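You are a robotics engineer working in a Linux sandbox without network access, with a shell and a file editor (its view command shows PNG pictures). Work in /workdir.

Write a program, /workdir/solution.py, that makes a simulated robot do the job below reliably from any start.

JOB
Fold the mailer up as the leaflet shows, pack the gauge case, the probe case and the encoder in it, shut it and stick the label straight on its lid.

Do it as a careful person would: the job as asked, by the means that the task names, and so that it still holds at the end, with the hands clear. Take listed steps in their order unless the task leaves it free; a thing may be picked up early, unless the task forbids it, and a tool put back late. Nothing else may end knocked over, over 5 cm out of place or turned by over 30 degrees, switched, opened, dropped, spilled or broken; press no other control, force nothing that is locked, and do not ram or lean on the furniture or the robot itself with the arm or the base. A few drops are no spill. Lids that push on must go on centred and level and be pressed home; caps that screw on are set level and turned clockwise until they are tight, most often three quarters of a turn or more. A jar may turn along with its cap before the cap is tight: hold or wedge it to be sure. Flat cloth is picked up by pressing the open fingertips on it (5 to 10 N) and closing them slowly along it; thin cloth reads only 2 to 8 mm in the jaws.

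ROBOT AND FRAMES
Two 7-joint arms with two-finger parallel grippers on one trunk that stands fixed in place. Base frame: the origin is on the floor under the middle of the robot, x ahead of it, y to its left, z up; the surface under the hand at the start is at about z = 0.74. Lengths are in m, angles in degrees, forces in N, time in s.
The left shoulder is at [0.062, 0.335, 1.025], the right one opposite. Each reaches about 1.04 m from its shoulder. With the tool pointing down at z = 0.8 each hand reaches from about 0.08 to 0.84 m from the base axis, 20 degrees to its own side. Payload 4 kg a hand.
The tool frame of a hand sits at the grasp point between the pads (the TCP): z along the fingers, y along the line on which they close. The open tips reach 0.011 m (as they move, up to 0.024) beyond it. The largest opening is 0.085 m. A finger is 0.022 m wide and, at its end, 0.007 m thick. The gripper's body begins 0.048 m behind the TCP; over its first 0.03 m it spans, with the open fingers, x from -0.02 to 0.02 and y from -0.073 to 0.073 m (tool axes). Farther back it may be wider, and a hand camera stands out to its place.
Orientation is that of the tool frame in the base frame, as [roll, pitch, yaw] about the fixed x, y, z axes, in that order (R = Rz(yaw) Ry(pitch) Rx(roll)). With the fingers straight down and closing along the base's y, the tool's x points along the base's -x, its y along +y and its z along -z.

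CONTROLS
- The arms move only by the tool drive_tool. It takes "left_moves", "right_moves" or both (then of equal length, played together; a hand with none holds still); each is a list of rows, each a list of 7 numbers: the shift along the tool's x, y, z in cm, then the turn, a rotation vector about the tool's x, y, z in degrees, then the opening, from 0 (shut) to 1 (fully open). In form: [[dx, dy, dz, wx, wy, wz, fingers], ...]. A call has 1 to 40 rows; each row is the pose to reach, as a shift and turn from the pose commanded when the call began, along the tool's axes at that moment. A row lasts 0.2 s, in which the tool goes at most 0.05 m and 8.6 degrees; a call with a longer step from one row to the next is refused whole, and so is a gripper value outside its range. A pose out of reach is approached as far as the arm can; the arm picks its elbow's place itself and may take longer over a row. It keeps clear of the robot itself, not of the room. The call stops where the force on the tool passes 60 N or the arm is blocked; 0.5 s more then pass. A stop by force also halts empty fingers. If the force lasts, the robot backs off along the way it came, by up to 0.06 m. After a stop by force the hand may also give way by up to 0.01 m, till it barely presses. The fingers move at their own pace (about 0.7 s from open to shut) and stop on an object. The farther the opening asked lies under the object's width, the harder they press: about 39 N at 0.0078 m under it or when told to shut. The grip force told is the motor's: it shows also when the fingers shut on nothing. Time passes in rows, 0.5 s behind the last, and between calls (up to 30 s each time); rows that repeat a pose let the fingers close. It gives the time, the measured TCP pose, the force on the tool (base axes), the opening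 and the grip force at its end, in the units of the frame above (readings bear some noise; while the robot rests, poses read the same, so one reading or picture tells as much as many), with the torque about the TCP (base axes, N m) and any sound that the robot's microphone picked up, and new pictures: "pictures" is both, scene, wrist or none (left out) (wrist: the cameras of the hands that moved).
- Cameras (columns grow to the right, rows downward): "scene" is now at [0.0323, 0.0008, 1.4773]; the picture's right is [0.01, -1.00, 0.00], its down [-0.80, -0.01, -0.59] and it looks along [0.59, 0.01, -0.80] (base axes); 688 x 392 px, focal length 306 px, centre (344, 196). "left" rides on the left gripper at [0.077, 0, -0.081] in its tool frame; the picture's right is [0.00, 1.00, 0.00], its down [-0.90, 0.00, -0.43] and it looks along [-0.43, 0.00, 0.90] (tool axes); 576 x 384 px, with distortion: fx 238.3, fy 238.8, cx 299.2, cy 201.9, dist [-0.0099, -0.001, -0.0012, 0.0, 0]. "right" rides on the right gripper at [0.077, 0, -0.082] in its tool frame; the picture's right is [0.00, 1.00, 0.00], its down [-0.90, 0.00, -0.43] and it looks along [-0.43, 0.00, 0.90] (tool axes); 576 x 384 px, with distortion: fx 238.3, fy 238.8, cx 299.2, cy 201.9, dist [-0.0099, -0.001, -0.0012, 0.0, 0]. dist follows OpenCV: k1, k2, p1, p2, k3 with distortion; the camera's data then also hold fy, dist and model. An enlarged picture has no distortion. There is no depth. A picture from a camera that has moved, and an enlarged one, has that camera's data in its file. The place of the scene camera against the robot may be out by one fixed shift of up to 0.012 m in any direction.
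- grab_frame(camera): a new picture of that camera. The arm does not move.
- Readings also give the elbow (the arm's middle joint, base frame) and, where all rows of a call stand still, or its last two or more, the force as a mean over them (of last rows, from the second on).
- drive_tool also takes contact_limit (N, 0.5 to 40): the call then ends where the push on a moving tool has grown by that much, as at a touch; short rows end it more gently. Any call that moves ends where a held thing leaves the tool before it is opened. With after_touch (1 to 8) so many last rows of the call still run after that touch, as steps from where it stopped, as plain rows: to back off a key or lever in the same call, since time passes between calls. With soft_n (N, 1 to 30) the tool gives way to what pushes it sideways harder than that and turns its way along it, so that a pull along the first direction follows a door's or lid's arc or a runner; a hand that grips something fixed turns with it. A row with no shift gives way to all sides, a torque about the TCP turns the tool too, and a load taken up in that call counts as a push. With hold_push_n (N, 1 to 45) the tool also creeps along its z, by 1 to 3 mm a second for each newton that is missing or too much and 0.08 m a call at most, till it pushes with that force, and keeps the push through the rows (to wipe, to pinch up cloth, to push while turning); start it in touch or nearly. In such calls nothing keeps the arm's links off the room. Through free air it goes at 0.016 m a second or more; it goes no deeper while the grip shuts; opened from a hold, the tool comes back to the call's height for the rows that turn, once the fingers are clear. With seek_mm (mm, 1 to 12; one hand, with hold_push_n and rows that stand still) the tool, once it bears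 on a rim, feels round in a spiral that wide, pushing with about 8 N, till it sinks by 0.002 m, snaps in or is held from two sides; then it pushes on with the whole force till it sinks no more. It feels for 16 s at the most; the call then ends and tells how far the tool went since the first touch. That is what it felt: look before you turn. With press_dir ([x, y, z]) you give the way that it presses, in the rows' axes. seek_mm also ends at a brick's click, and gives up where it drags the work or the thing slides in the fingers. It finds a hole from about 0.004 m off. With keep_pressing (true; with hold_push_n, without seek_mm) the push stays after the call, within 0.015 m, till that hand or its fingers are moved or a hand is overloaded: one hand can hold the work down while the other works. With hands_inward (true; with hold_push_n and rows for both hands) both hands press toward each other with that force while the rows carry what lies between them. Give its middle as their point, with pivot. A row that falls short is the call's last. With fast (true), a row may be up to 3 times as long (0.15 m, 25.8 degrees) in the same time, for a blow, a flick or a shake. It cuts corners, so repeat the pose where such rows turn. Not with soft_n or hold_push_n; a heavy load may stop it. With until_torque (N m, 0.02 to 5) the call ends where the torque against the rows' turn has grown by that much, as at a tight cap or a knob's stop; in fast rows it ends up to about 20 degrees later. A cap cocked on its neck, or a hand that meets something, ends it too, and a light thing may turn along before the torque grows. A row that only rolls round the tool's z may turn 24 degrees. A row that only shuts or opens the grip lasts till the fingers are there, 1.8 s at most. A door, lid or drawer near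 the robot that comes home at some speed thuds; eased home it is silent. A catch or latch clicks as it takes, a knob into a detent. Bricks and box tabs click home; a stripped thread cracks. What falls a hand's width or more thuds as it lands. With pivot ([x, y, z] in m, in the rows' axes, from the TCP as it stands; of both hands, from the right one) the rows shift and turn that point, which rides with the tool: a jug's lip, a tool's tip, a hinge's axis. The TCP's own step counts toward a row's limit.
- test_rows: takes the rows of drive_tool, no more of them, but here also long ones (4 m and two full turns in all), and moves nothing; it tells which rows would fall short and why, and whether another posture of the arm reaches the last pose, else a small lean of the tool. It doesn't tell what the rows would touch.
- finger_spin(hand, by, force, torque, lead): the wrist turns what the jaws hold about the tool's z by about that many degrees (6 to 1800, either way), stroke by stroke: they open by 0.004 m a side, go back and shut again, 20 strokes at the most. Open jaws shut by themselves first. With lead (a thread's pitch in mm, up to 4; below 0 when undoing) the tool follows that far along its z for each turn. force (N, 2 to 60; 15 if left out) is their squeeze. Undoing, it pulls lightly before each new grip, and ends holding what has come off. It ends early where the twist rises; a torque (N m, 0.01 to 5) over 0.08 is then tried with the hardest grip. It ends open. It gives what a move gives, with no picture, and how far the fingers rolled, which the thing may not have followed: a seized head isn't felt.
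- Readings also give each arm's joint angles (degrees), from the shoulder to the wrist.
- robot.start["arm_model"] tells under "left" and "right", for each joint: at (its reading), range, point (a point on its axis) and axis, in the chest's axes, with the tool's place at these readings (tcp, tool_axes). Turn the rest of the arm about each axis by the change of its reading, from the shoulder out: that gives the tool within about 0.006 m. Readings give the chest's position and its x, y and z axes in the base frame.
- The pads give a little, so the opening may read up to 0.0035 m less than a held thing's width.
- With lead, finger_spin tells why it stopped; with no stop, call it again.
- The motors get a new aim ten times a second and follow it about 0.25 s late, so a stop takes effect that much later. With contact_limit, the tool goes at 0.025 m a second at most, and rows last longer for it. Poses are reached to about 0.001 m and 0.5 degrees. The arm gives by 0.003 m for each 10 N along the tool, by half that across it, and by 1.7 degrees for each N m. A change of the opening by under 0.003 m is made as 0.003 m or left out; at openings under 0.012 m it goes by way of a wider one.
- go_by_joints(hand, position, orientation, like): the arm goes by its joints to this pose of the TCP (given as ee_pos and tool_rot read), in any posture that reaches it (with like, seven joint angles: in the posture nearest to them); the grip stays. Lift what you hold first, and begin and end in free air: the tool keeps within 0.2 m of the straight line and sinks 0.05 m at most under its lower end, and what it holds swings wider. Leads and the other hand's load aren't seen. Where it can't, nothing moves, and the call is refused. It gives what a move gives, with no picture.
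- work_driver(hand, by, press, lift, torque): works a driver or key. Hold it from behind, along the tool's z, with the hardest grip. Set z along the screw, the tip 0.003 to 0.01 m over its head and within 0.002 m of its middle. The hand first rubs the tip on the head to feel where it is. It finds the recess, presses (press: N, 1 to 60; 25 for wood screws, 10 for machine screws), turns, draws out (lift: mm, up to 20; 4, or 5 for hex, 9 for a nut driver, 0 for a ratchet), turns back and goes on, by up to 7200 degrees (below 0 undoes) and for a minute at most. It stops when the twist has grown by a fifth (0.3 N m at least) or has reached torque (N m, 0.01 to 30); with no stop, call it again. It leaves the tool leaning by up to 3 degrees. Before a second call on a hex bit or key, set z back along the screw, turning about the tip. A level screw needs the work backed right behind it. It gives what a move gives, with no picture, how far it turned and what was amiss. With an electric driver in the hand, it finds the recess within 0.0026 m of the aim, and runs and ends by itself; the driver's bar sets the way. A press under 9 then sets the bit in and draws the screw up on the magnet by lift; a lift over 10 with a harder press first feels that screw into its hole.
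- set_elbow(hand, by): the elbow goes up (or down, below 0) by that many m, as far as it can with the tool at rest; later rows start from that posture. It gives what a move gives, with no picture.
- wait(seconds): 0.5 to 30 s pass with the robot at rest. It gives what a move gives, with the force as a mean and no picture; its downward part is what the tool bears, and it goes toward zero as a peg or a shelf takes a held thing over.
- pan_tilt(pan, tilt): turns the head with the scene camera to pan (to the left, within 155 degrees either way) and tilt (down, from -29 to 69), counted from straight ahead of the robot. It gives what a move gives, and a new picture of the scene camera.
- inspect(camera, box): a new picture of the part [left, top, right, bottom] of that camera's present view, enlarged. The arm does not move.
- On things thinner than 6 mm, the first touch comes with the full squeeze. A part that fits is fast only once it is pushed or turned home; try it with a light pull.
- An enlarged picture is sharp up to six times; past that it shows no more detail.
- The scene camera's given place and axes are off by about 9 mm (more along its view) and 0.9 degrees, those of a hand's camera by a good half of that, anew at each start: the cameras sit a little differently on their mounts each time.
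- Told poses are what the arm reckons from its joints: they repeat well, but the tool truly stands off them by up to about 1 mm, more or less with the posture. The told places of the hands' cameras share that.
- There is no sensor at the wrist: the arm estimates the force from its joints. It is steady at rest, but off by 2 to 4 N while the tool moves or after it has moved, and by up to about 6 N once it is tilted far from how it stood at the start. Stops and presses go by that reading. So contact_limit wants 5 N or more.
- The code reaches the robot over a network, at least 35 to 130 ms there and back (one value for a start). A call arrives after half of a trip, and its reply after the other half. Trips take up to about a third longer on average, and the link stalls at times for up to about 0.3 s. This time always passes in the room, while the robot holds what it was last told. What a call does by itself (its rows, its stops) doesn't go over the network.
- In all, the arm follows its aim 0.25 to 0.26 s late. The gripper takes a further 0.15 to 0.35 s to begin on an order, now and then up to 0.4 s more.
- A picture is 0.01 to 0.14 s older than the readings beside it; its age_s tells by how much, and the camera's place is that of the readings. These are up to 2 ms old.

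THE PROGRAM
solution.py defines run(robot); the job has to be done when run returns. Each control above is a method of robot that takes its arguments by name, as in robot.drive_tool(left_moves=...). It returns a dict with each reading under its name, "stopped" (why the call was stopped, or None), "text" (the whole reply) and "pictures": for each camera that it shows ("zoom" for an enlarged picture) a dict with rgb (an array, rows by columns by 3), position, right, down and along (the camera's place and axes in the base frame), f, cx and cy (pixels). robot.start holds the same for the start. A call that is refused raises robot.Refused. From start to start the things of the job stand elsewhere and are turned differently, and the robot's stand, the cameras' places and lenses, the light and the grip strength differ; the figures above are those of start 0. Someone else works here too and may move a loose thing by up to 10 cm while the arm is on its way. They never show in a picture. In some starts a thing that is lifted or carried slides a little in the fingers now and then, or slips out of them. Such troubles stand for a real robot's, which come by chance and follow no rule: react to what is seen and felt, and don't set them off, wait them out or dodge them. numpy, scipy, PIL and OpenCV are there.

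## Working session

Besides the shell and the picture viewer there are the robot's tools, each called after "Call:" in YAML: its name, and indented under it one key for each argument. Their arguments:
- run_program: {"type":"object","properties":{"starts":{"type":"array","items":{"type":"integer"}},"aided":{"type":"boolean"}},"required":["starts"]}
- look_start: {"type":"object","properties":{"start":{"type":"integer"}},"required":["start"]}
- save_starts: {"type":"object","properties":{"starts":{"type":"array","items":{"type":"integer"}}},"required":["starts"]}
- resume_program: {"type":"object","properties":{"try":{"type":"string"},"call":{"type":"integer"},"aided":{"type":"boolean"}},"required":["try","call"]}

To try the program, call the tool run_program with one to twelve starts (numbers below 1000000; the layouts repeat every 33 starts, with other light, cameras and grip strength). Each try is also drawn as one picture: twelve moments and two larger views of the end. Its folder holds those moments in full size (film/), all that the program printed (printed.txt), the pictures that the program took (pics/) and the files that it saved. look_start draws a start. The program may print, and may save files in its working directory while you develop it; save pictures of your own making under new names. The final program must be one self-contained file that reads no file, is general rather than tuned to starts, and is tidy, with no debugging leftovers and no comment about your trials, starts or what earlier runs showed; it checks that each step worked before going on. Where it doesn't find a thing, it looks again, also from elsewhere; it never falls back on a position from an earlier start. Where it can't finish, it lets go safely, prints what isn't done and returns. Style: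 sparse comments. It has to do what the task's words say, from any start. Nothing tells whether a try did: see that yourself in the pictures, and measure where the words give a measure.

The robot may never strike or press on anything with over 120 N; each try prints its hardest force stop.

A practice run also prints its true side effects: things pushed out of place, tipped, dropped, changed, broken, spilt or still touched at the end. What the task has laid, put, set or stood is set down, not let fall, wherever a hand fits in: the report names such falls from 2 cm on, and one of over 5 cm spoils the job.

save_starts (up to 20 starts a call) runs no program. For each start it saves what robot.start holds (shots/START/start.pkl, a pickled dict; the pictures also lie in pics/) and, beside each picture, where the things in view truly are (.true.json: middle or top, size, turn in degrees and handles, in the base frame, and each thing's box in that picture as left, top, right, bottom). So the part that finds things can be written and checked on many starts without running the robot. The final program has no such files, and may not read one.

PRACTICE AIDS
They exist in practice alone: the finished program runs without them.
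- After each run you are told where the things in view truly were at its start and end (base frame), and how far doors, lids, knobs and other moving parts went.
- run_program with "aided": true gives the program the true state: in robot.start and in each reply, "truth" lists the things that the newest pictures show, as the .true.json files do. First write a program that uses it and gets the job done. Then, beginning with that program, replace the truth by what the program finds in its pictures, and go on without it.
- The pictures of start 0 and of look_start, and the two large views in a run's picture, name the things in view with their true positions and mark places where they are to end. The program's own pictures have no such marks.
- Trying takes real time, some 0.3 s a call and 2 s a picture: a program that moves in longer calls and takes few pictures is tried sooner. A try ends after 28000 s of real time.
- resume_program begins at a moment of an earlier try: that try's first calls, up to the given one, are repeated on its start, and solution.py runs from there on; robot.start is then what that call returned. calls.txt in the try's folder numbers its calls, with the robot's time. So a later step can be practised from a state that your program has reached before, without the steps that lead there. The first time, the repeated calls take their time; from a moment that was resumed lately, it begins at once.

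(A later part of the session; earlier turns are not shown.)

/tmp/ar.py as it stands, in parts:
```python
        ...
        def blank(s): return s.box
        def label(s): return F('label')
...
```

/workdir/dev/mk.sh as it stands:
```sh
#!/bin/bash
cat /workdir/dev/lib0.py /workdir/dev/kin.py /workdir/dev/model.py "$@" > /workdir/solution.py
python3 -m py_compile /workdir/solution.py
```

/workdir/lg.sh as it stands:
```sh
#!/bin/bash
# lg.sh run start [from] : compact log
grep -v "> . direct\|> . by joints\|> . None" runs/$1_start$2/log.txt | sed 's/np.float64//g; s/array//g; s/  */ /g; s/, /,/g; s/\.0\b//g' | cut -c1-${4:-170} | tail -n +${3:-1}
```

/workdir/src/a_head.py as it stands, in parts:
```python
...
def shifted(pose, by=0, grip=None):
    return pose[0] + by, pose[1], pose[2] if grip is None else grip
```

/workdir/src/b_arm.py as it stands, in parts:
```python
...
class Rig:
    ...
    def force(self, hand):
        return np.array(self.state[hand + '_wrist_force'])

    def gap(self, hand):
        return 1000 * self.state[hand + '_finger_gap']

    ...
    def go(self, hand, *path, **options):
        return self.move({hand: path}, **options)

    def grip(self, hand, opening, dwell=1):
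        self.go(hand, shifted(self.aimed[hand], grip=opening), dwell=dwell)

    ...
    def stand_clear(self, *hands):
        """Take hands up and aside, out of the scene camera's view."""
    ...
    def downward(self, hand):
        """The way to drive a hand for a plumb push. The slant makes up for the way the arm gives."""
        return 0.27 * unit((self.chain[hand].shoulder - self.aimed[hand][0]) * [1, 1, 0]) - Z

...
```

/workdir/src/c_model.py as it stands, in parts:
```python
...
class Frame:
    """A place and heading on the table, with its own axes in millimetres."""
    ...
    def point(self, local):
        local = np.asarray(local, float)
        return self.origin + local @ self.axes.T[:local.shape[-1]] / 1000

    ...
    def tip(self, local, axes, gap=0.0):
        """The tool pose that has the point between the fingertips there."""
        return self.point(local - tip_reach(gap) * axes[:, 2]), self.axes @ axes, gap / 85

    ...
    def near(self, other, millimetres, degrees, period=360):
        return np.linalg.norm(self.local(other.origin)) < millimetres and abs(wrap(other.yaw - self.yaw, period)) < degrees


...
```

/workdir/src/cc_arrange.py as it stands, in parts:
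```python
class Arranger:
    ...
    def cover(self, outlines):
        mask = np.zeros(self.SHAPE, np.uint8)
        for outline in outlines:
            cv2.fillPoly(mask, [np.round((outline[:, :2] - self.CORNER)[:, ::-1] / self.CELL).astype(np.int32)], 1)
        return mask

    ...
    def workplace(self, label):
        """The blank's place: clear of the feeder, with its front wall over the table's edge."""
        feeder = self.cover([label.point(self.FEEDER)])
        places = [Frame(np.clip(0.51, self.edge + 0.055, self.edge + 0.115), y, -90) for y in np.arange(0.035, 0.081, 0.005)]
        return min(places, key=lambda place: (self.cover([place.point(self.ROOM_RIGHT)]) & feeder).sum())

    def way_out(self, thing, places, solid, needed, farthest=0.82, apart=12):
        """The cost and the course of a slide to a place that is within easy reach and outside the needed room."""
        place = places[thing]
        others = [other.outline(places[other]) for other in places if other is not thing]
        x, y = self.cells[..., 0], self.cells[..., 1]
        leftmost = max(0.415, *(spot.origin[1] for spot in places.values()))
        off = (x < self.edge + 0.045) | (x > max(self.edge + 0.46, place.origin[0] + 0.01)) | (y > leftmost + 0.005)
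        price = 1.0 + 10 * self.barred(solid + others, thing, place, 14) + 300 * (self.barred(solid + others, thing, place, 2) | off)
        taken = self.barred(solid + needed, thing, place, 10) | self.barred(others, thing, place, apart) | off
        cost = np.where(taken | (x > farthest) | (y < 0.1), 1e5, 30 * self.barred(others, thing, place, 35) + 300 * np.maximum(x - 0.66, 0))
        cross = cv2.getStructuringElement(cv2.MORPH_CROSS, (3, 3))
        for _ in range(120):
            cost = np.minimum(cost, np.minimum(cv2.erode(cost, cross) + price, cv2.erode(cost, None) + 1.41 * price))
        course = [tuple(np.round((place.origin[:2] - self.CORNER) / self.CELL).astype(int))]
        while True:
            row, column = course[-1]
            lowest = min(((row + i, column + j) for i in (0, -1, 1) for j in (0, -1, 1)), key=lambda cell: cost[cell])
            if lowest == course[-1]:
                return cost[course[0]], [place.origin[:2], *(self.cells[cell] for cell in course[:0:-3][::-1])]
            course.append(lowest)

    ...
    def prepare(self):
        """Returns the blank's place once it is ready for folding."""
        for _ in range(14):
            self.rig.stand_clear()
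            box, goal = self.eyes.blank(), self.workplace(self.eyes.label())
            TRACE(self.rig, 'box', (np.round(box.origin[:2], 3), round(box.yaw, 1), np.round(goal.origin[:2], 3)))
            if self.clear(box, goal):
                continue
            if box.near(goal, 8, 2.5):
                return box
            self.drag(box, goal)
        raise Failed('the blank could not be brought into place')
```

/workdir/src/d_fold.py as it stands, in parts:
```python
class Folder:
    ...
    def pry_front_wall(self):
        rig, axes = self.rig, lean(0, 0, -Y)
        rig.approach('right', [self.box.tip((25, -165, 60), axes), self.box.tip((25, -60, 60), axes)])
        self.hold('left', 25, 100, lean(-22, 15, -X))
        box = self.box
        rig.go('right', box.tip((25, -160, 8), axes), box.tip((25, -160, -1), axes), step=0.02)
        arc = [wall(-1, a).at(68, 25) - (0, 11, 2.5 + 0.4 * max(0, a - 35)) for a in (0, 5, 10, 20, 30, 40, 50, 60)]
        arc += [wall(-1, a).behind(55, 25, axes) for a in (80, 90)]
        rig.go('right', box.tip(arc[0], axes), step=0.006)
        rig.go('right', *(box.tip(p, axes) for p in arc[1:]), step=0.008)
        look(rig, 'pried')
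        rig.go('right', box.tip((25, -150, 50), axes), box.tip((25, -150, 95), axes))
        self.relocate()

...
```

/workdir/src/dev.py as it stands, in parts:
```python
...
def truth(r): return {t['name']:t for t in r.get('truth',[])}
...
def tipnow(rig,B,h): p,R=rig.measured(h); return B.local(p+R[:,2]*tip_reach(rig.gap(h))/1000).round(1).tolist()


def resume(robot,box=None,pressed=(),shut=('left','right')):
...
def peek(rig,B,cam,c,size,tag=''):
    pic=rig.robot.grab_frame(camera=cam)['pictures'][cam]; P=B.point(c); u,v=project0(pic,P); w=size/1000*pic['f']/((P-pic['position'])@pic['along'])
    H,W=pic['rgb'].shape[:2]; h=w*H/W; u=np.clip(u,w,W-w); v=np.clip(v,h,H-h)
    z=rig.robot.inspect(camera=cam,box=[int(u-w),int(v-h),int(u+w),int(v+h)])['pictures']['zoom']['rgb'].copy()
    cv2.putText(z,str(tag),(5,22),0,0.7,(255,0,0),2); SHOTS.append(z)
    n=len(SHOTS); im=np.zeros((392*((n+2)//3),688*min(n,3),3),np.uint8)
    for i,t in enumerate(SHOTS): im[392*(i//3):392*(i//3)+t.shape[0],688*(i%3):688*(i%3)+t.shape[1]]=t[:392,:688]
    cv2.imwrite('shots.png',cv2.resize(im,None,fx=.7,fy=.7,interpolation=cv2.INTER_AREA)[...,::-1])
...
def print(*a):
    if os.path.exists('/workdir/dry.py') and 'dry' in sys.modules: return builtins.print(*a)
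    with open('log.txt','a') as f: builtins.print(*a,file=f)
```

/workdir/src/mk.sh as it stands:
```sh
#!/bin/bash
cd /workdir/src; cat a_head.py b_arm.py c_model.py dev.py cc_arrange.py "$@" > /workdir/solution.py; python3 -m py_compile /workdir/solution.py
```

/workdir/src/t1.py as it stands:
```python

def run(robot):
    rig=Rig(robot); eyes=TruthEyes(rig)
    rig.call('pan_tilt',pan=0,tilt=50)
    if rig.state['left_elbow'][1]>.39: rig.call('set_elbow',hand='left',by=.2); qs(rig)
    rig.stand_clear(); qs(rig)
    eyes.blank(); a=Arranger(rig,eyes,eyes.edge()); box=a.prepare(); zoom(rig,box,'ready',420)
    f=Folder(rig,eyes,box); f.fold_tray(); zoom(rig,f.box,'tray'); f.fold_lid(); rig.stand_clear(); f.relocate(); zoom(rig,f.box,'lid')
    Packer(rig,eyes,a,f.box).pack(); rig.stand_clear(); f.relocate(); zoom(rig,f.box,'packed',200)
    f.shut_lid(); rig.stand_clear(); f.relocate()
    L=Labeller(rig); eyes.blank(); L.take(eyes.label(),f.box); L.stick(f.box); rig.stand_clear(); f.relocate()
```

```bash
cd /workdir; python3 - <<'E'
s=open('/workdir/src/cc_arrange.py').read()
a=s.index("        places = [Frame(np.clip"); b=s.index("    def way_out")
s=s[:a]+'''        shoulder = self.rig.chain['right'].shoulder

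        def drawback(place):
            x, y, _ = place.origin
            return ((self.cover([place.point(self.ROOM_RIGHT)]) & feeder).sum() / 500 + abs(x - 0.49) + abs(y - 0.035)
                    + 20 * max(0, np.hypot(x - shoulder[0], y - shoulder[1]) - 0.584))

        return min((Frame(self.edge + x, y, -90) for x in np.linspace(0.055, 0.12, 14) for y in np.linspace(0.01, 0.08, 15)), key=drawback)

'''+s[b:]
s=s.replace("""        for _ in range(14):
            self.rig.stand_clear()
            box, goal = self.eyes.blank(), self.workplace(self.eyes.label())
""","""        goal = self.workplace(self.eyes.label())
        for _ in range(14):
            self.rig.stand_clear()
            box = self.eyes.blank()
""").replace("box.near(goal, 8, 2.5)","box.near(goal, 7, 2)")
open('/workdir/src/cc_arrange.py','w').write(s)
s=open('/workdir/src/d_fold.py').read()
s=s.replace("box.tip((25, -160, -1), axes), step=0.02)","box.tip((25, -160, -3), axes), step=0.02)").replace("(0, 11, 2.5 + 0.4 * max(0, a - 35))","(0, 11, 4.5 + 0.4 * max(0, a - 40))")
open('/workdir/src/d_fold.py','w').write(s)
E
src/mk.sh d_fold.py e_label.py f_pack.py t1.py; python3 /tmp/ar.py | cut -c1-110
```

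```text
0  0.035 0 0.8 57 lJ0.2 lJ0.0 r0.0 ['[(40']
1  0.035 0 1.5 79 lJ0.2 l0.0 l0.0 lJ0.0 r0.0 ['[(6', '[(14', '[(79']
2  0.035 0 1.1 51 l0.2 l0.0 l0.0 r0.0 ['[(41', '[(556']
3  0.035 0 1.5 89 l0.1 l0.0 lJ1.2 lJ0.1 rJ0.1 ['[(13', '[(66', '[(59']
4  0.035 0 1.0 66 lJ1.6 lJ0.0 rJ0.0 ['[(12']
5  0.035 0 0.5 25 l0.0 r0.0 []
6  0.035 0 1.0 50 l0.1 l0.0 l0.0 r0.0 ['[(21', '[(12']
7  0.035 0 1.6 83 lJ0.0 l0.1 lJ0.0 l0.0 r0.0 ['[(11', '[(30', '[(90']
8  0.035 0 0.7 39 l0.1 rJ0.1 []
9  0.035 0 1.1 46 l0.0 l0.0 l0.0 r0.0 ['[(29', '[(82']
10  0.05 0 0.9 49 l0.1 l0.0 rJ0.0 ['[(11']
11  0.035 0 1.4 76 lJ0.3 l0.0 l0.7 lJ0.0 r0.0 ['[(6', '[(10', '[(61']
12  0.035 0 0.9 56 lJ0.1 lJ0.0 r0.0 ['[(34']
13  0.035 2 0.8 46 lJ0.0 l0.1 r0.1 ['[(13']
14  0.035 0 1.8 80 l0.0 l0.0 lJ0.1 lJ0.0 r0.0 ['[(25', '[(25', '[(107']
15  0.035 0 1.8 92 lJ0.2 l0.0 lJ0.8 lJ0.0 r0.0 ['[(20', '[(41', '[(72']
16  0.045 0 2.1 91 lJ0.0 lJ0.1 l0.0 lJ0.0 r0.0 ['[(6', '[(8', '[(36']
17  0.035 0 2.0 102 lJ0.0 l0.3 l0.0 l0.0 r0.0 lJ0.4 r0.1 ['[(11', '[(16', '[(16']
18  0.035 0 1.0 47 l0.0 l0.0 l0.0 r0.0 ['[(11', '[(59']
19  0.045 8 0.9 47 lJ0.0 l0.0 r0.0 ['[(39']
```

Call:
run_program:
  starts: [17,6]
  aided: true

```text
start 17: the program crashed; ended at 357 s after 193 calls; force stops 0; side effects: pk mailer is still touched; picture: runs/058_start17/film.png
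truly, at the start (base frame, m): mailer middle [0.566, -0.121, 0.741], turned 30.0 degrees; gauge case middle [0.706, 0.352, 0.748], turned -38.0 degrees; mailer inside top [0.564, -0.118, 0.743], turned 30.0 degrees; probe case middle [0.532, 0.289, 0.748], turned -167.0 degrees; encoder middle [0.753, 0.114, 0.748], turned -154.0 degrees; label middle [0.511, -0.48, 0.815], turned -125.0 degrees; mailer left outer wall middle [0.439, -0.195, 0.741], turned to 0.0 degrees (shut 90.0, open 0.0); mailer left front ear middle [0.501, -0.278, 0.741], turned to -0.0 degrees (shut 90.0, open 0.0); mailer tuck flap middle [0.412, 0.143, 0.741], turned to -0.0 degrees (shut 90.0, open 0.0); mailer left wall top middle [0.404, -0.215, 0.741], turned to 0.0 degrees (shut 90.0, open 0.0); mailer front wall middle [0.618, -0.211, 0.741], turned to 0.0 degrees (shut 90.0, open 0.0); mailer right lid wing middle [0.57, 0.121, 0.741], turned to 0.0 degrees (shut 90.0, open 0.0); mailer left inner wall middle [0.369, -0.235, 0.741], turned to 0.0 degrees (shut 90.0, open 0.0); mailer left back ear middle [0.397, -0.1, 0.741], turned to 0.0 degrees (shut 90.0, open 0.0); mailer lid middle [0.462, 0.057, 0.741], turned to 0.0 degrees (shut 90.0, open 0.0); mailer back wall middle [0.513, -0.031, 0.741], turned to -0.0 degrees (shut 90.0, open 0.0)
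truly, at the end (base frame, m): mailer middle [0.434, 0.034, 0.741], turned -89.0 degrees; gauge case middle [0.714, 0.37, 0.748], turned -38.0 degrees; mailer inside top [0.438, 0.034, 0.743], turned -89.0 degrees; probe case middle [0.448, 0.394, 0.748], turned -167.0 degrees; encoder middle [0.583, 0.386, 0.748], turned -154.0 degrees; label middle [0.511, -0.48, 0.815], turned -125.0 degrees; mailer back wall middle [0.506, 0.035, 0.779], turned to 82.3 degrees (shut 90.0, open 0.0); mailer right back ear middle [0.526, -0.094, 0.775], turned to -38.0 degrees (shut 90.0, open 0.0); mailer right outer wall middle [0.436, -0.112, 0.742], turned to 0.1 degrees (shut 90.0, open 0.0); mailer front wall middle [0.362, 0.032, 0.778], turned to 82.2 degrees (shut 90.0, open 0.0); mailer right front ear middle [0.346, -0.097, 0.775], turned to -37.7 degrees (shut 90.0, open 0.0); mailer right wall top middle [0.437, -0.153, 0.742], turned to 0.4 degrees (shut 90.0, open 0.0); mailer lid middle [0.549, 0.036, 0.868], turned to -28.6 degrees (shut 90.0, open 0.0); mailer right lid wing middle [0.551, -0.09, 0.869], turned to 0.7 degrees (shut 90.0, open 0.0); mailer left front ear middle [0.391, 0.139, 0.781], turned to 87.9 degrees (shut 90.0, open 0.0); mailer right inner wall middle [0.438, -0.193, 0.742], turned to -0.0 degrees (shut 90.0, open 0.0)
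truly, parts that move: mailer left outer wall turns from 90 (shut) to 0 (open) degrees: 0 at the start, 0 to 1.1 on the way, 0.1 at the end; mailer left front ear turns from 90 (shut) to 0 (open) degrees: -0 at the start, -78.2 to 170.6 on the way, 87.9 at the end; mailer tuck flap turns from 90 (shut) to 0 (open) degrees: -0 at the start, -0 to 0.2 on the way, 0.2 at the end; mailer left wall top turns from 90 (shut) to 0 (open) degrees: 0 at the start, -0.1 to 0.4 on the way, 0.3 at the end; mailer front wall turns from 90 (shut) to 0 (open) degrees: 0 at the start, -0.1 to 161.6 on the way, 82.2 at the end; mailer right lid wing turns from 90 (shut) to 0 (open) degrees: 0 at the start, 0 to 0.8 on the way, 0.7 at the end; mailer left inner wall turns from 90 (shut) to 0 (open) degrees: 0 at the start, 0 to 0 on the way, -0 at the end; mailer left back ear turns from 90 (shut) to 0 (open) degrees: 0 at the start, -78.8 to 0.2 on the way, -38.4 at the end
Traceback (most recent call last):
  File "solution.py", line 1124, in run
    f=Folder(rig,eyes,box); f.fold_tray(); zoom(rig,f.box,'tray'); f.fold_lid(); rig.stand_clear(); f.relocate(); zoom(rig,f.box,'lid')
                            ~~~~~~~~~~~^^
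  File "solution.py", line 930, in fold_tray
    self.fold_ear(1, -1)
    ~~~~~~~~~~~~~^^^^^^^
  File "solution.py", line 750, in fold_ear
    rig.approach(hand, entry + sweep + back, 0.87)
    ~~~~~~~~~~~~^^^^^^^^^^^^^^^^^^^^^^^^^^^^^^^^^^
  File "solution.py", line 258, in approach
    self.travel(hand, rest, *via, top, path[0])
    ~~~~~~~~~~~^^^^^^^^^^^^^^^^^^^^^^^^^^^^^^^^
  File "solution.py", line 282, in travel
    raise Failed(f'the {hand} arm did not get through ({stopped})')
<run_path>.Failed: the left arm did not get through (stopped in row 3 (left hand): the arm was blocked; the commanded pose is now the measured one)

start 6: the program crashed; ended at 809 s after 418 calls; force stops 0; side effects: pk label is still touched; picture: runs/058_start6/film.png
truly, at the start (base frame, m): mailer middle [0.596, -0.049, 0.741], turned -107.0 degrees; gauge case middle [0.506, 0.299, 0.748], turned -20.0 degrees; mailer inside top [0.6, -0.05, 0.743], turned -107.0 degrees; probe case middle [0.723, 0.468, 0.748], turned -101.0 degrees; encoder middle [0.712, 0.332, 0.748], turned 137.0 degrees; label middle [0.63, -0.369, 0.815], turned -81.0 degrees; mailer right outer wall middle [0.553, -0.189, 0.741], turned to -0.0 degrees (shut 90.0, open 0.0); mailer right front ear middle [0.458, -0.148, 0.741], turned to -0.0 degrees (shut 90.0, open 0.0); mailer right wall top middle [0.541, -0.228, 0.741], turned to 0.0 degrees (shut 90.0, open 0.0); mailer front wall middle [0.497, -0.018, 0.741], turned to 0.0 degrees (shut 90.0, open 0.0); mailer right inner wall middle [0.529, -0.266, 0.741], turned to 0.0 degrees (shut 90.0, open 0.0); mailer right back ear middle [0.654, -0.209, 0.741], turned to 0.0 degrees (shut 90.0, open 0.0); mailer back wall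 middle [0.696, -0.08, 0.741], turned to -0.0 degrees (shut 90.0, open 0.0); mailer left front ear middle [0.538, 0.11, 0.741], turned to -0.0 degrees (shut 90.0, open 0.0); mailer left inner wall middle [0.664, 0.168, 0.741], turned to 0.0 degrees (shut 90.0, open 0.0); mailer left outer wall middle [0.64, 0.09, 0.741], turned to -0.0 degrees (shut 90.0, open 0.0)
truly, at the end (base frame, m): mailer middle [0.52, 0.031, 0.741], turned -94.0 degrees; gauge case middle [0.528, 0.088, 0.751], turned 175.0 degrees; mailer inside top [0.524, 0.031, 0.743], turned -94.0 degrees; probe case middle [0.519, -0.033, 0.751], turned 177.0 degrees; encoder middle [0.523, 0.024, 0.751], turned -4.0 degrees; label middle [0.524, -0.232, 0.977], turned -75.0 degrees; mailer right wall top middle [0.513, -0.074, 0.817], turned to 79.4 degrees (shut 90.0, open 0.0); mailer right outer wall middle [0.513, -0.077, 0.779], turned to 89.7 degrees (shut 90.0, open 0.0); label feeder middle [0.663, -0.364, 0.777], turned -81.0 degrees; mailer right lid wing middle [0.513, -0.064, 0.788], turned to 93.5 degrees (shut 90.0, open 0.0); mailer right inner wall middle [0.513, -0.07, 0.781], turned to 100.0 degrees (shut 90.0, open 0.0); mailer right back ear middle [0.548, -0.076, 0.777], turned to 89.6 degrees (shut 90.0, open 0.0); mailer left inner wall middle [0.53, 0.164, 0.815], turned to 63.6 degrees (shut 90.0, open 0.0); mailer lid middle [0.521, 0.031, 0.816], turned to 89.1 degrees (shut 90.0, open 0.0); mailer left wall top middle [0.532, 0.197, 0.794], turned to 47.2 degrees (shut 90.0, open 0.0); mailer tuck flap middle [0.457, 0.036, 0.782], turned to 90.5 degrees (shut 90.0, open 0.0)
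truly, parts that move: mailer right outer wall turns from 90 (shut) to 0 (open) degrees: -0 at the start, -0 to 90.3 on the way, 89.7 at the end; mailer right front ear turns from 90 (shut) to 0 (open) degrees: -0 at the start, -76.8 to 169.4 on the way, 89.6 at the end; mailer right wall top turns from 90 (shut) to 0 (open) degrees: 0 at the start, 0 to 80.8 on the way, 79.4 at the end; mailer front wall turns from 90 (shut) to 0 (open) degrees: 0 at the start, -1.1 to 161.2 on the way, 88.5 at the end; mailer right inner wall turns from 90 (shut) to 0 (open) degrees: 0 at the start, -0.2 to 104.6 on the way, 100 at the end; mailer right back ear turns from 90 (shut) to 0 (open) degrees: 0 at the start, -78.7 to 165.1 on the way, 89.6 at the end; mailer back wall turns from 90 (shut) to 0 (open) degrees: -0 at the start, -0 to 161.8 on the way, 91 at the end; mailer left front ear turns from 90 (shut) to 0 (open) degrees: -0 at the start, -76.8 to 170.5 on the way, 88.4 at the end
Traceback (most recent call last):
  File "solution.py", line 1127, in run
    L=Labeller(rig); eyes.blank(); L.take(eyes.label(),f.box); L.stick(f.box); rig.stand_clear(); f.relocate()
                                                               ~~~~~~~^^^^^^^
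  File "solution.py", line 1013, in stick
    rig.approach('right', lay, 1.0); lab(rig, 'above', box); zoom(rig, box, 'above', 130, (20, 0, 100))
    ~~~~~~~~~~~~^^^^^^^^^^^^^^^^^^^
  File "solution.py", line 255, in approach
    self.call('go_by_joints', hand=hand, position=rest[0].tolist(), like=np.degrees(q).tolist(),
    ~~~~~~~~~^^^^^^^^^^^^^^^^^^^^^^^^^^^^^^^^^^^^^^^^^^^^^^^^^^^^^^^^^^^^^^^^^^^^^^^^^^^^^^^^^^^
  File "solution.py", line 187, in call
    reply = getattr(self.robot, control)(**arguments)
Refused: it found no way there; nothing moved
```

```bash
cd /workdir
./lg.sh 058 6 12 130; ./lg.sh 058 17 | tail -5 | cut -c1-250; tail -4 runs/058_start17/log.txt | cut -c1-60
```

```text
 ready t87 [0.516,0.029] -91 
 hold t103 L[-1,2,27] [0.516,0.029] -91 
 pried t110 L[7,0,22] R[-6,2,0] [0.523,0.03] -91 fw=82
 pry_front_wall t112 L[7,0,23] [0.523,0.03] -91 fw=39
 pinched 2.7 t130 L[5,1,23] [0.522,0.03] -91 3 bw=3 fw=62
 q l[23,67,15,50,-40,75,-93] ey0.18 r[34,42,-30,112,74,42,-30] ey-0.18
 swung t134 L[0,2,26] R[-3,-3,-13] [0.577,0.028] -91 82 bw=81 fw=23
 crack_back_crease t146 [0.518,0.029] -92 19 fw=36
 hold t160 R[-1,0,27] [0.514,0.029] -92 bw=28 fw=36
 pressed t184 L[4,2,37] R[-2,0,26] [0.513,0.029] -91 bw=162 fw=36 lbe=-79 lid=-67 rbe=-79
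 fold_back_wall t194 [0.513,0.029] -91 bw=82 fw=36 lbe=-38 lid=-28 rbe=-38
 hold t200 R[0,-1,28] [0.513,0.029] -91 bw=82 fw=36 lbe=-38 lid=-28 rbe=-38
 over t218 L[-11,2,19] R[2,-2,27] [0.519,0.029] -94 bw=82 fw=149 lbe=-38 lfe=-33 lid=-30 rbe=-38 rfe=-33
 pressed t221 L[3,0,21] R[1,-2,28] [0.519,0.029] -94 bw=82 fw=161 lbe=-38 lfe=-77 lid=-30 rbe=-38 rfe=-77
 fold_front_wall t226 R[1,-2,28] [0.519,0.029] -94 bw=82 lfe=-38 lid=-30 rbe=-38 rfe=-38
 swept t244 R[0,-4,28] [0.52,0.028] -94 bw=82 fw=83 lfe=170 lid=-30 rbe=-38 rfe=-38
 fold_ear t247 R[1,-4,28] [0.52,0.028] -94 bw=82 fw=82 lid=-30 rbe=-38 rfe=-38
 swept t256 R[0,-4,28] [0.52,0.028] -94 bw=82 fw=82 lbe=170 lid=-30 rbe=-38
 fold_ear t258 R[0,-3,28] [0.52,0.028] -94 bw=82 fw=82 rbe=-38 rfe=-38
 hold t269 L[-3,1,28] [0.52,0.028] -94 bw=82 fw=82 lid=-30 rbe=-38 rfe=-38
 swept t278 L[-3,1,28] [0.52,0.028] -94 bw=82 fw=82 rbe=-38 rfe=169
 fold_ear t280 L[-3,1,28] [0.52,0.028] -94 bw=82 fw=81
 swept t300 L[-4,1,28] [0.52,0.028] -94 bw=70 fw=81 rbe=165
 fold_ear t303 L[-3,1,28] [0.52,0.028] -94 bw=70 fw=81
 lid pushed t315 L[-2,0,27] [0.521,0.029] -94 lid=13
 nudge_walls t320 L[-2,0,27] [0.521,0.029] -94 bw=86
 pried t341 L[-1,4,27] R[-2,-3,-1] [0.522,0.033] -94 bw=86 riw=58 row=7 rwt=11
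 pry_side t343 L[-1,4,27] [0.522,0.033] -94 bw=86 riw=28
 up t370 L[0,3,27] R[-2,-2,7] [0.522,0.033] -94 bw=85 riw=61 rwt=34
 over t375 L[0,2,26] R[-3,3,12] [0.522,0.032] -94 bw=85 riw=100 rwt=73
 > r stopped in row 2 (right hand): the held thing left the tool; the commanded pose is now the measured one [0,-1,-0]
 > s click,click 
 latch [107.1,-0.7,6.2] t379 R[0,0,6] [0.522,0.031] -94 bw=87 riw=99 rwt=81
 roll_side t382 [0.522,0.031] -94 riw=99 rwt=81
 > r travel missed [-1,-0,-3]
 hold t394 R[-1,-1,27] [0.522,0.031] -94 riw=99 rwt=81
 > l travel missed [0,1,14]
 pried t417 R[-2,-3,28] [0.522,0.03] -94 liw=58 low=8 lwt=12 riw=99 rwt=81
 pry_side t419 R[-1,-2,27] [0.522,0.03] -94 liw=27 riw=99 rwt=81
 up t445 L[1,3,6] R[-1,-2,27] [0.522,0.03] -94 liw=59 lwt=38 riw=99
 over t450 L[0,-1,12] R[-1,-2,27] [0.522,0.031] -94 liw=108 lwt=70 riw=99
 latch [-105.3,-0.4,6.6] t461 L[-2,-1,47] R[0,0,26] [0.522,0.031] -94 liw=109 lwt=70 riw=99
 roll_side t465 R[-1,-1,26] [0.522,0.031] -94 liw=110 lwt=69 riw=99 rwt=81
 tray t465 R[-1,-1,26] [0.522,0.031] -94 liw=110 lwt=69 riw=99 rwt=81
 > l travel missed [-5,4,-26]
 pinched 2.7 t478 R[-2,-1,28] [0.522,0.031] -94 liw=66 lwt=48 riw=99 rwt=81
 bent 3 t482 R[-1,-1,27] [0.522,0.031] -94 llw=105 lid=-2 riw=99 rwt=81
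 bend_wing t486 R[-1,-1,27] [0.522,0.031] -94 llw=52 riw=99 rwt=81
 pinch 7.6 t497 L[-2,0,4] R[-1,-1,27] [0.522,0.031] -94 liw=66 llw=172 riw=99 rwt=81
 crease_wing t500 R[-2,-1,27] [0.522,0.032] -94 llw=99 riw=100 rwt=80
 hold t520 L[-1,1,27] [0.522,0.031] -94 liw=65 low=41 riw=100 rwt=80
 pinched 2.7 t525 L[1,1,27] [0.522,0.031] -94 liw=65 low=41 riw=100 rwt=80
 bent 2.7 t528 L[1,1,26] [0.522,0.031] -94 liw=64 low=41 rlw=105 rwt=80
 bend_wing t532 L[1,1,26] [0.522,0.031] -94 liw=64 low=41 riw=100 rlw=53
 pinch 7.6 t553 L[1,1,27] [0.522,0.031] -94 liw=64 low=41 rlw=172 rwt=80
 crease_wing t556 L[1,1,26] [0.522,0.031] -94 liw=64 low=41 riw=100 rlw=94
 pinched 2.7 t566 L[0,1,27] [0.522,0.031] -94 liw=64 low=41 riw=100 rlw=94
 bent t571 L[1,1,26] R[-3,1,5] [0.522,0.031] -94 bw=86 liw=64 low=41 lid=-11 riw=100 rlw=94 tf=98
 bend_tuck t575 L[1,1,27] [0.522,0.031] -94 liw=64 low=41 riw=100 tf=49
 curled t591 L[1,1,26] R[-3,1,4] [0.522,0.031] -94 liw=64 llw=92 low=41 lid=2 rlw=94 tf=142
 crease_tuck t594 L[0,1,27] [0.522,0.031] -94 liw=64 low=41 riw=100 tf=74
 run t604 [0.521,0.031] -94 liw=64 llw=92 low=41 lwt=47 rlw=94 rwt=80 tf=74
 lid t604 [0.521,0.031] -94 liw=64 llw=92 low=41 lwt=47 rlw=94 rwt=80 tf=74
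 > l [4.6 0.1] 
 > l gap 50.2 
 > l stopped in row 6 (left hand): the held thing left the tool; the commanded pose is now the measured one [1,4,1]
 > l stopped in row 3 (left hand): the force on the tool changed by as much as was asked; the commanded pose now lies on the row's
 > l [6.1 0.1] 
 > l gap 50.2 
 False [ 2. -2. 2.] [-0.9,-10.4,104.2] 50.2
 False [ 1. -0. 0.] [-0.2,-2.3,78.7] 50.2
 False [ 2. -2. 2.] [-16.3,1.5,52.6] 50.2
 False [ 1. -2. 0.] [-49.6,3.7,33] 50.2
 False [ 2. -2. 2.] [-56.1,3.2,18.4] 50.2
 > l [0.2] 
 > l gap 36.1 
 False [ 2. -0. 1.] [-0.7,-9.4,104.1] 36.1
 False [-0. 0. 3.] [0.1,-2,77.8] 36.1
 False [1. 0. 1.] [18.8,1.5,51.7] 36.1
 False [-1. -0. 1.] [55.9,3.5,29.6] 36.1
 False [-0. 0. 1.] [63,2.6,15.2] 36.1
 > l [0.1 4.6] 
 > l gap 39.9 
 False [ 1. -2. 1.] [-0.7,-9.5,104.3] 39.9
 False [-0. -2. 2.] [0.3,-2.4,78.7] 39.9
 False [-0. -2. 2.] [1.8,1.5,51.5] 39.9
 False [ 0. -2. 1.] [5.8,3,24] 39.9
 False [ 0. -1. 1.] [7,3.8,9.9] 39.9
 run t734 [0.521,0.031] -94 liw=64 llw=92 low=41 lwt=47 rlw=94 rwt=80 tf=74
 packed t734 [0.521,0.031] -94 liw=64 llw=92 low=41 lwt=47 rlw=94 rwt=80 tf=74
 pressed t762 R[-2,0,7] [0.52,0.031] -94 llw=92 lid=91 riw=100 rlw=94 rwt=79 tf=89
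 off t765 [0.52,0.031] -94 llw=92 lid=89 riw=100 rlw=94 rwt=79 tf=90
 free t767 [0.52,0.031] -94 liw=64 llw=92 lid=89 riw=100 rlw=94 rwt=79 tf=90
 run t771 [0.52,0.031] -94 liw=64 llw=92 low=40 lwt=47 rwt=79
 in g 40.3 [0,-1,-1] [33,-24,68] ([0,0,75],0,0,[0.814,0.816])
 scooped g 40.3 [0,-2,0] [33,-9,97] ([-1,0,87],0,0,[0.814,0.841])
 shut g 0.4 [0,-4,3] [33,-24,84] ([-1,0,87],0,0,[0.814,0.839])
 peel g 0.4 [0,-4,2] [32,-24,86] ([-3,0,90],0,0,[0.814,0.845])
 peel g 0.4 [0,-7,-1] [30,-24,91] ([-4,1,93],0,3,[0.814,0.851])
 peel g 0.4 [1,-5,-2] [30,-22,101] ([-1,4,98],-2,13,[0.815,0.861])
 peel g 0.4 [0,-1,0] [31,-18,117] ([0,5,106],-1,26,[0.815,0.877])
 peel g 0.4 [-1,-2,-3] [32,-18,144] ([1,-3,118],3,54,[0.815,0.901])
 peel g 0.4 [0,-3,-1] [33,-24,193] ([0,-11,168],5,57,[0.864,0.953])
 pressed t319 L[-3,-1,22] R[1,-2,27] [0.433,0.034] -89 bw=82 fw=162 lbe=-38 lfe=-78 lid=-28 rbe=-38 rfe=-78
 fold_front_wall t322 R[1,-3,28] [0.433,0.034] -89 bw=82 fw=86 lfe=-38 lid=-28 rbe=-38 rfe=-38
 swept t349 R[0,-5,29] [0.434,0.033] -89 bw=82 fw=82 lfe=171 lid=-28 rbe=-38 rfe=-38
 fold_ear t351 R[1,-4,28] [0.434,0.033] -89 bw=82 fw=82 lid=-28 rbe=-38 rfe=-38
 > l stopped in row 3 (left hand): the arm was blocked; the commanded pose is now the measured one [-54,9,164]
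  swept t349 R[0,-5,29] [0.434, 0.033] -89.0  bw=82 fw=82 lf
  fold_ear t351 R[1,-4,28] [0.434, 0.033] -89.0  bw=82 fw=82
   > l by joints 0.2 0.2 
   > l stopped in row 3 (left hand): the arm was blocked; th
```

View /workdir/runs/058_start6/shots.png

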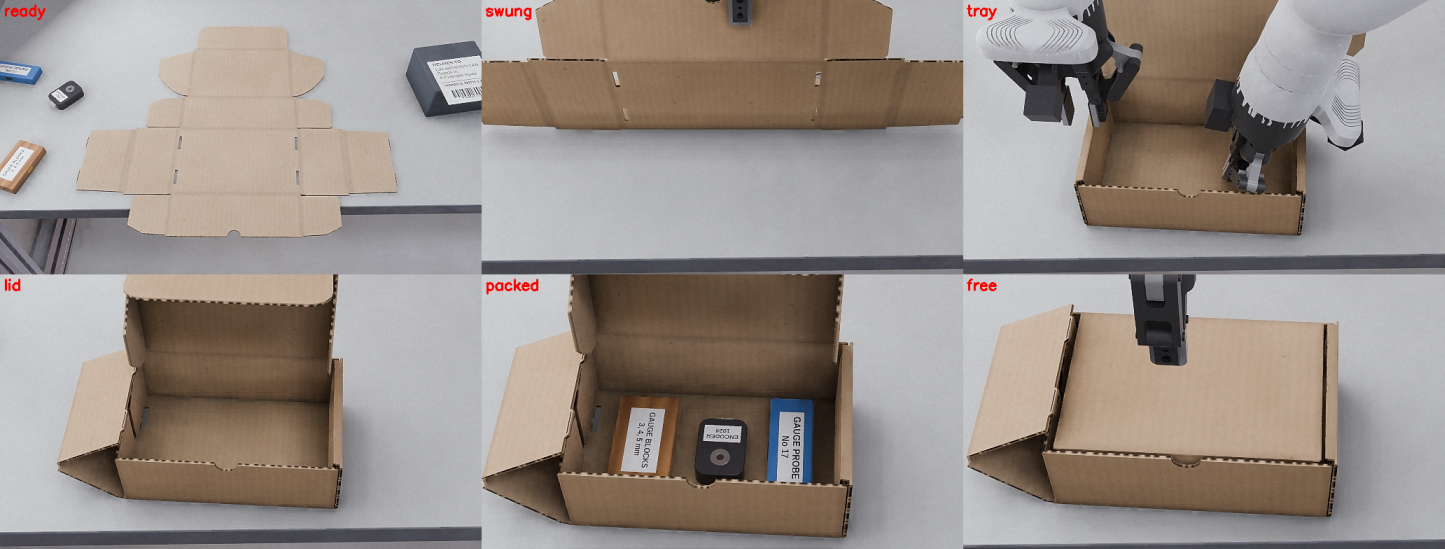

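```bash
cd /workdir; awk '$2>443 && $2<463' runs/058_start6/calls.txt | tr '\n' ';'; cat > src/t2.py <<'E'

def ang(rig,B,hand,tag):
    T={}
    for c in ('scene',hand): T.update(truth(rig.robot.grab_frame(camera=c)))
    print(tag,tipnow(rig,B,hand),rig.gap(hand),np.round(rig.force(hand)).tolist(),[T.get(f'mailer {hand} {k}',{}).get('now') for k in('outer wall','wall top','inner wall')])
def run(robot):
    rig,f=resume(robot,shut=('right',)); B=f.box; h='left'; ang(rig,B,h,'0'); peek(rig,B,h,(-105,0,50),70)
    rig.grip(h,10.5/85)
    for k in range(9):
        rig.go(h,shifted(rig.aimed[h],0.004*rig.downward(h)),step=.002); ang(rig,B,h,k)
        if rig.clicks or rig.force(h)[2]>45: break
    peek(rig,B,h,(-105,0,50),70); peek(rig,B,'scene',(-105,0,50),90)
    rig.grip(h,8/85); ang(rig,B,h,'g8');
    for k in range(3):
        rig.go(h,shifted(rig.aimed[h],0.002*rig.downward(h)),step=.002); ang(rig,B,h,k)
E
src/mk.sh d_fold.py e_label.py f_pack.py t2.py
```

```text
222 445.2 s drive_tool;223 445.3 s grab_frame;224 449.9 s drive_tool;225 450.0 s grab_frame;226 451.4 s drive_tool;227 452.6 s drive_tool;228 453.8 s drive_tool;229 455.1 s drive_tool;230 456.3 s drive_tool;231 457.5 s drive_tool;232 458.8 s drive_tool;233 460.2 s drive_tool;234 461.4 s drive_tool;235 461.5 s grab_frame;
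```

Call:
resume_program:
  try: "058_start6"
  call: 225
  aided: true

```text
start 6: the program ran to its end; ended at 472 s after 49 calls; force stops 1, the hardest at 60 N; side effects: pk mailer left side is still touched; picture: runs/059_start6/film.png
truly, at the start (base frame, m): mailer middle [0.596, -0.049, 0.741], turned -107.0 degrees; gauge case middle [0.506, 0.299, 0.748], turned -20.0 degrees; mailer inside top [0.6, -0.05, 0.743], turned -107.0 degrees; probe case middle [0.723, 0.468, 0.748], turned -101.0 degrees; encoder middle [0.712, 0.332, 0.748], turned 137.0 degrees; label middle [0.63, -0.369, 0.815], turned -81.0 degrees; mailer right outer wall middle [0.553, -0.189, 0.741], turned to -0.0 degrees (shut 90.0, open 0.0); mailer right front ear middle [0.458, -0.148, 0.741], turned to -0.0 degrees (shut 90.0, open 0.0); mailer right wall top middle [0.541, -0.228, 0.741], turned to 0.0 degrees (shut 90.0, open 0.0); mailer front wall middle [0.497, -0.018, 0.741], turned to 0.0 degrees (shut 90.0, open 0.0); mailer right inner wall middle [0.529, -0.266, 0.741], turned to 0.0 degrees (shut 90.0, open 0.0); mailer right back ear middle [0.654, -0.209, 0.741], turned to 0.0 degrees (shut 90.0, open 0.0); mailer back wall middle [0.696, -0.08, 0.741], turned to -0.0 degrees (shut 90.0, open 0.0); mailer left front ear middle [0.538, 0.11, 0.741], turned to -0.0 degrees (shut 90.0, open 0.0); mailer left inner wall middle [0.664, 0.168, 0.741], turned to 0.0 degrees (shut 90.0, open 0.0); mailer left outer wall middle [0.64, 0.09, 0.741], turned to -0.0 degrees (shut 90.0, open 0.0)
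truly, at the end (base frame, m): mailer middle [0.594, 0.002, 0.741], turned -58.0 degrees; gauge case middle [0.504, 0.399, 0.748], turned -20.0 degrees; mailer inside top [0.598, 0.004, 0.743], turned -58.0 degrees; probe case middle [0.723, 0.468, 0.748], turned -101.0 degrees; encoder middle [0.661, 0.354, 0.748], turned 137.0 degrees; label middle [0.63, -0.369, 0.815], turned -81.0 degrees; mailer left outer wall middle [0.518, 0.126, 0.741], turned to -0.1 degrees (shut 90.0, open 0.0); mailer left wall top middle [0.496, 0.161, 0.741], turned to 1.6 degrees (shut 90.0, open 0.0); mailer front wall middle [0.53, -0.038, 0.778], turned to 76.0 degrees (shut 90.0, open 0.0); mailer left back ear middle [0.602, 0.159, 0.775], turned to -34.2 degrees (shut 90.0, open 0.0); mailer left inner wall middle [0.475, 0.195, 0.742], turned to -0.1 degrees (shut 90.0, open 0.0); mailer left front ear middle [0.468, 0.081, 0.779], turned to 18.5 degrees (shut 90.0, open 0.0); mailer left lid wing middle [0.63, 0.171, 0.866], turned to -1.2 degrees (shut 90.0, open 0.0); mailer back wall middle [0.656, 0.039, 0.779], turned to 81.6 degrees (shut 90.0, open 0.0); mailer lid middle [0.695, 0.064, 0.866], turned to -30.3 degrees (shut 90.0, open 0.0); mailer right outer wall middle [0.671, -0.123, 0.742], turned to 0.2 degrees (shut 90.0, open 0.0)
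truly, parts that move: mailer right outer wall turns from 90 (shut) to 0 (open) degrees: -0 at the start, -0 to 1 on the way, 0.2 at the end; mailer right front ear turns from 90 (shut) to 0 (open) degrees: -0 at the start, -27.9 to 0.1 on the way, -7.4 at the end; mailer right wall top turns from 90 (shut) to 0 (open) degrees: 0 at the start, -0.3 to 0.4 on the way, -0.3 at the end; mailer front wall turns from 90 (shut) to 0 (open) degrees: 0 at the start, -1.1 to 147.4 on the way, 76 at the end; mailer right inner wall turns from 90 (shut) to 0 (open) degrees: 0 at the start, -0.3 to 0 on the way, -0.3 at the end; mailer right back ear turns from 90 (shut) to 0 (open) degrees: 0 at the start, -78.6 to 0.3 on the way, -32.3 at the end; mailer back wall turns from 90 (shut) to 0 (open) degrees: -0 at the start, -0 to 161.8 on the way, 81.6 at the end; mailer left front ear turns from 90 (shut) to 0 (open) degrees: -0 at the start, -27.9 to 91.6 on the way, 18.5 at the end
```

```bash
cd /workdir; ./lg.sh 059 6
```

```text
 resume t449 [0.594,0.002] -58 bw=82 fw=76 lbe=-34 lfe=18 lid=-30 rfe=-7
0 [-147.8,14.8,11.7] 15.2 [-0,-0,2] [0.4,0,-0.1]
0 [-148.1,13.9,8] 10.3 [0,0,2] [0.4,0,-0.1]
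1 [-149.6,13.4,4.2] 10.3 [0,-1,2] [0.4,0,-0.1]
2 [-149.3,13.6,3] 10.3 [0,0,6] [-0,0.1,-0.1]
3 [-149.4,13.6,2.8] 10.3 [-1,0,13] [-0,0.2,-0.1]
4 [-149.2,13.6,2.7] 10.3 [-2,1,20] [-0,0.4,-0.1]
5 [-149.2,13.5,2.6] 10.3 [-2,2,27] [-0.1,0.6,-0.1]
6 [-149.2,13.6,2.5] 10.6 [-3,1,34] [-0.1,0.9,-0.1]
7 [-149.1,13.5,2.5] 10.6 [-3,2,39] [-0.1,1.1,-0.1]
8 [-149.2,13.4,2.4] 11 [-4,2,46] [-0.1,1.3,-0.1]
g8 [-149.2,13.6,2.4] 9.1 [-3,1,46] [-0.1,1.4,-0.1]
0 [-149.2,13.6,2.4] 9.1 [-5,2,50] [-0.1,1.4,-0.1]
1 [-149.1,13.7,2.4] 8.4 [-4,2,53] [-0.1,1.5,-0.1]
2 [-149.1,13.7,2.3] 8.4 [-5,2,57] [-0.1,1.6,-0.1]
```

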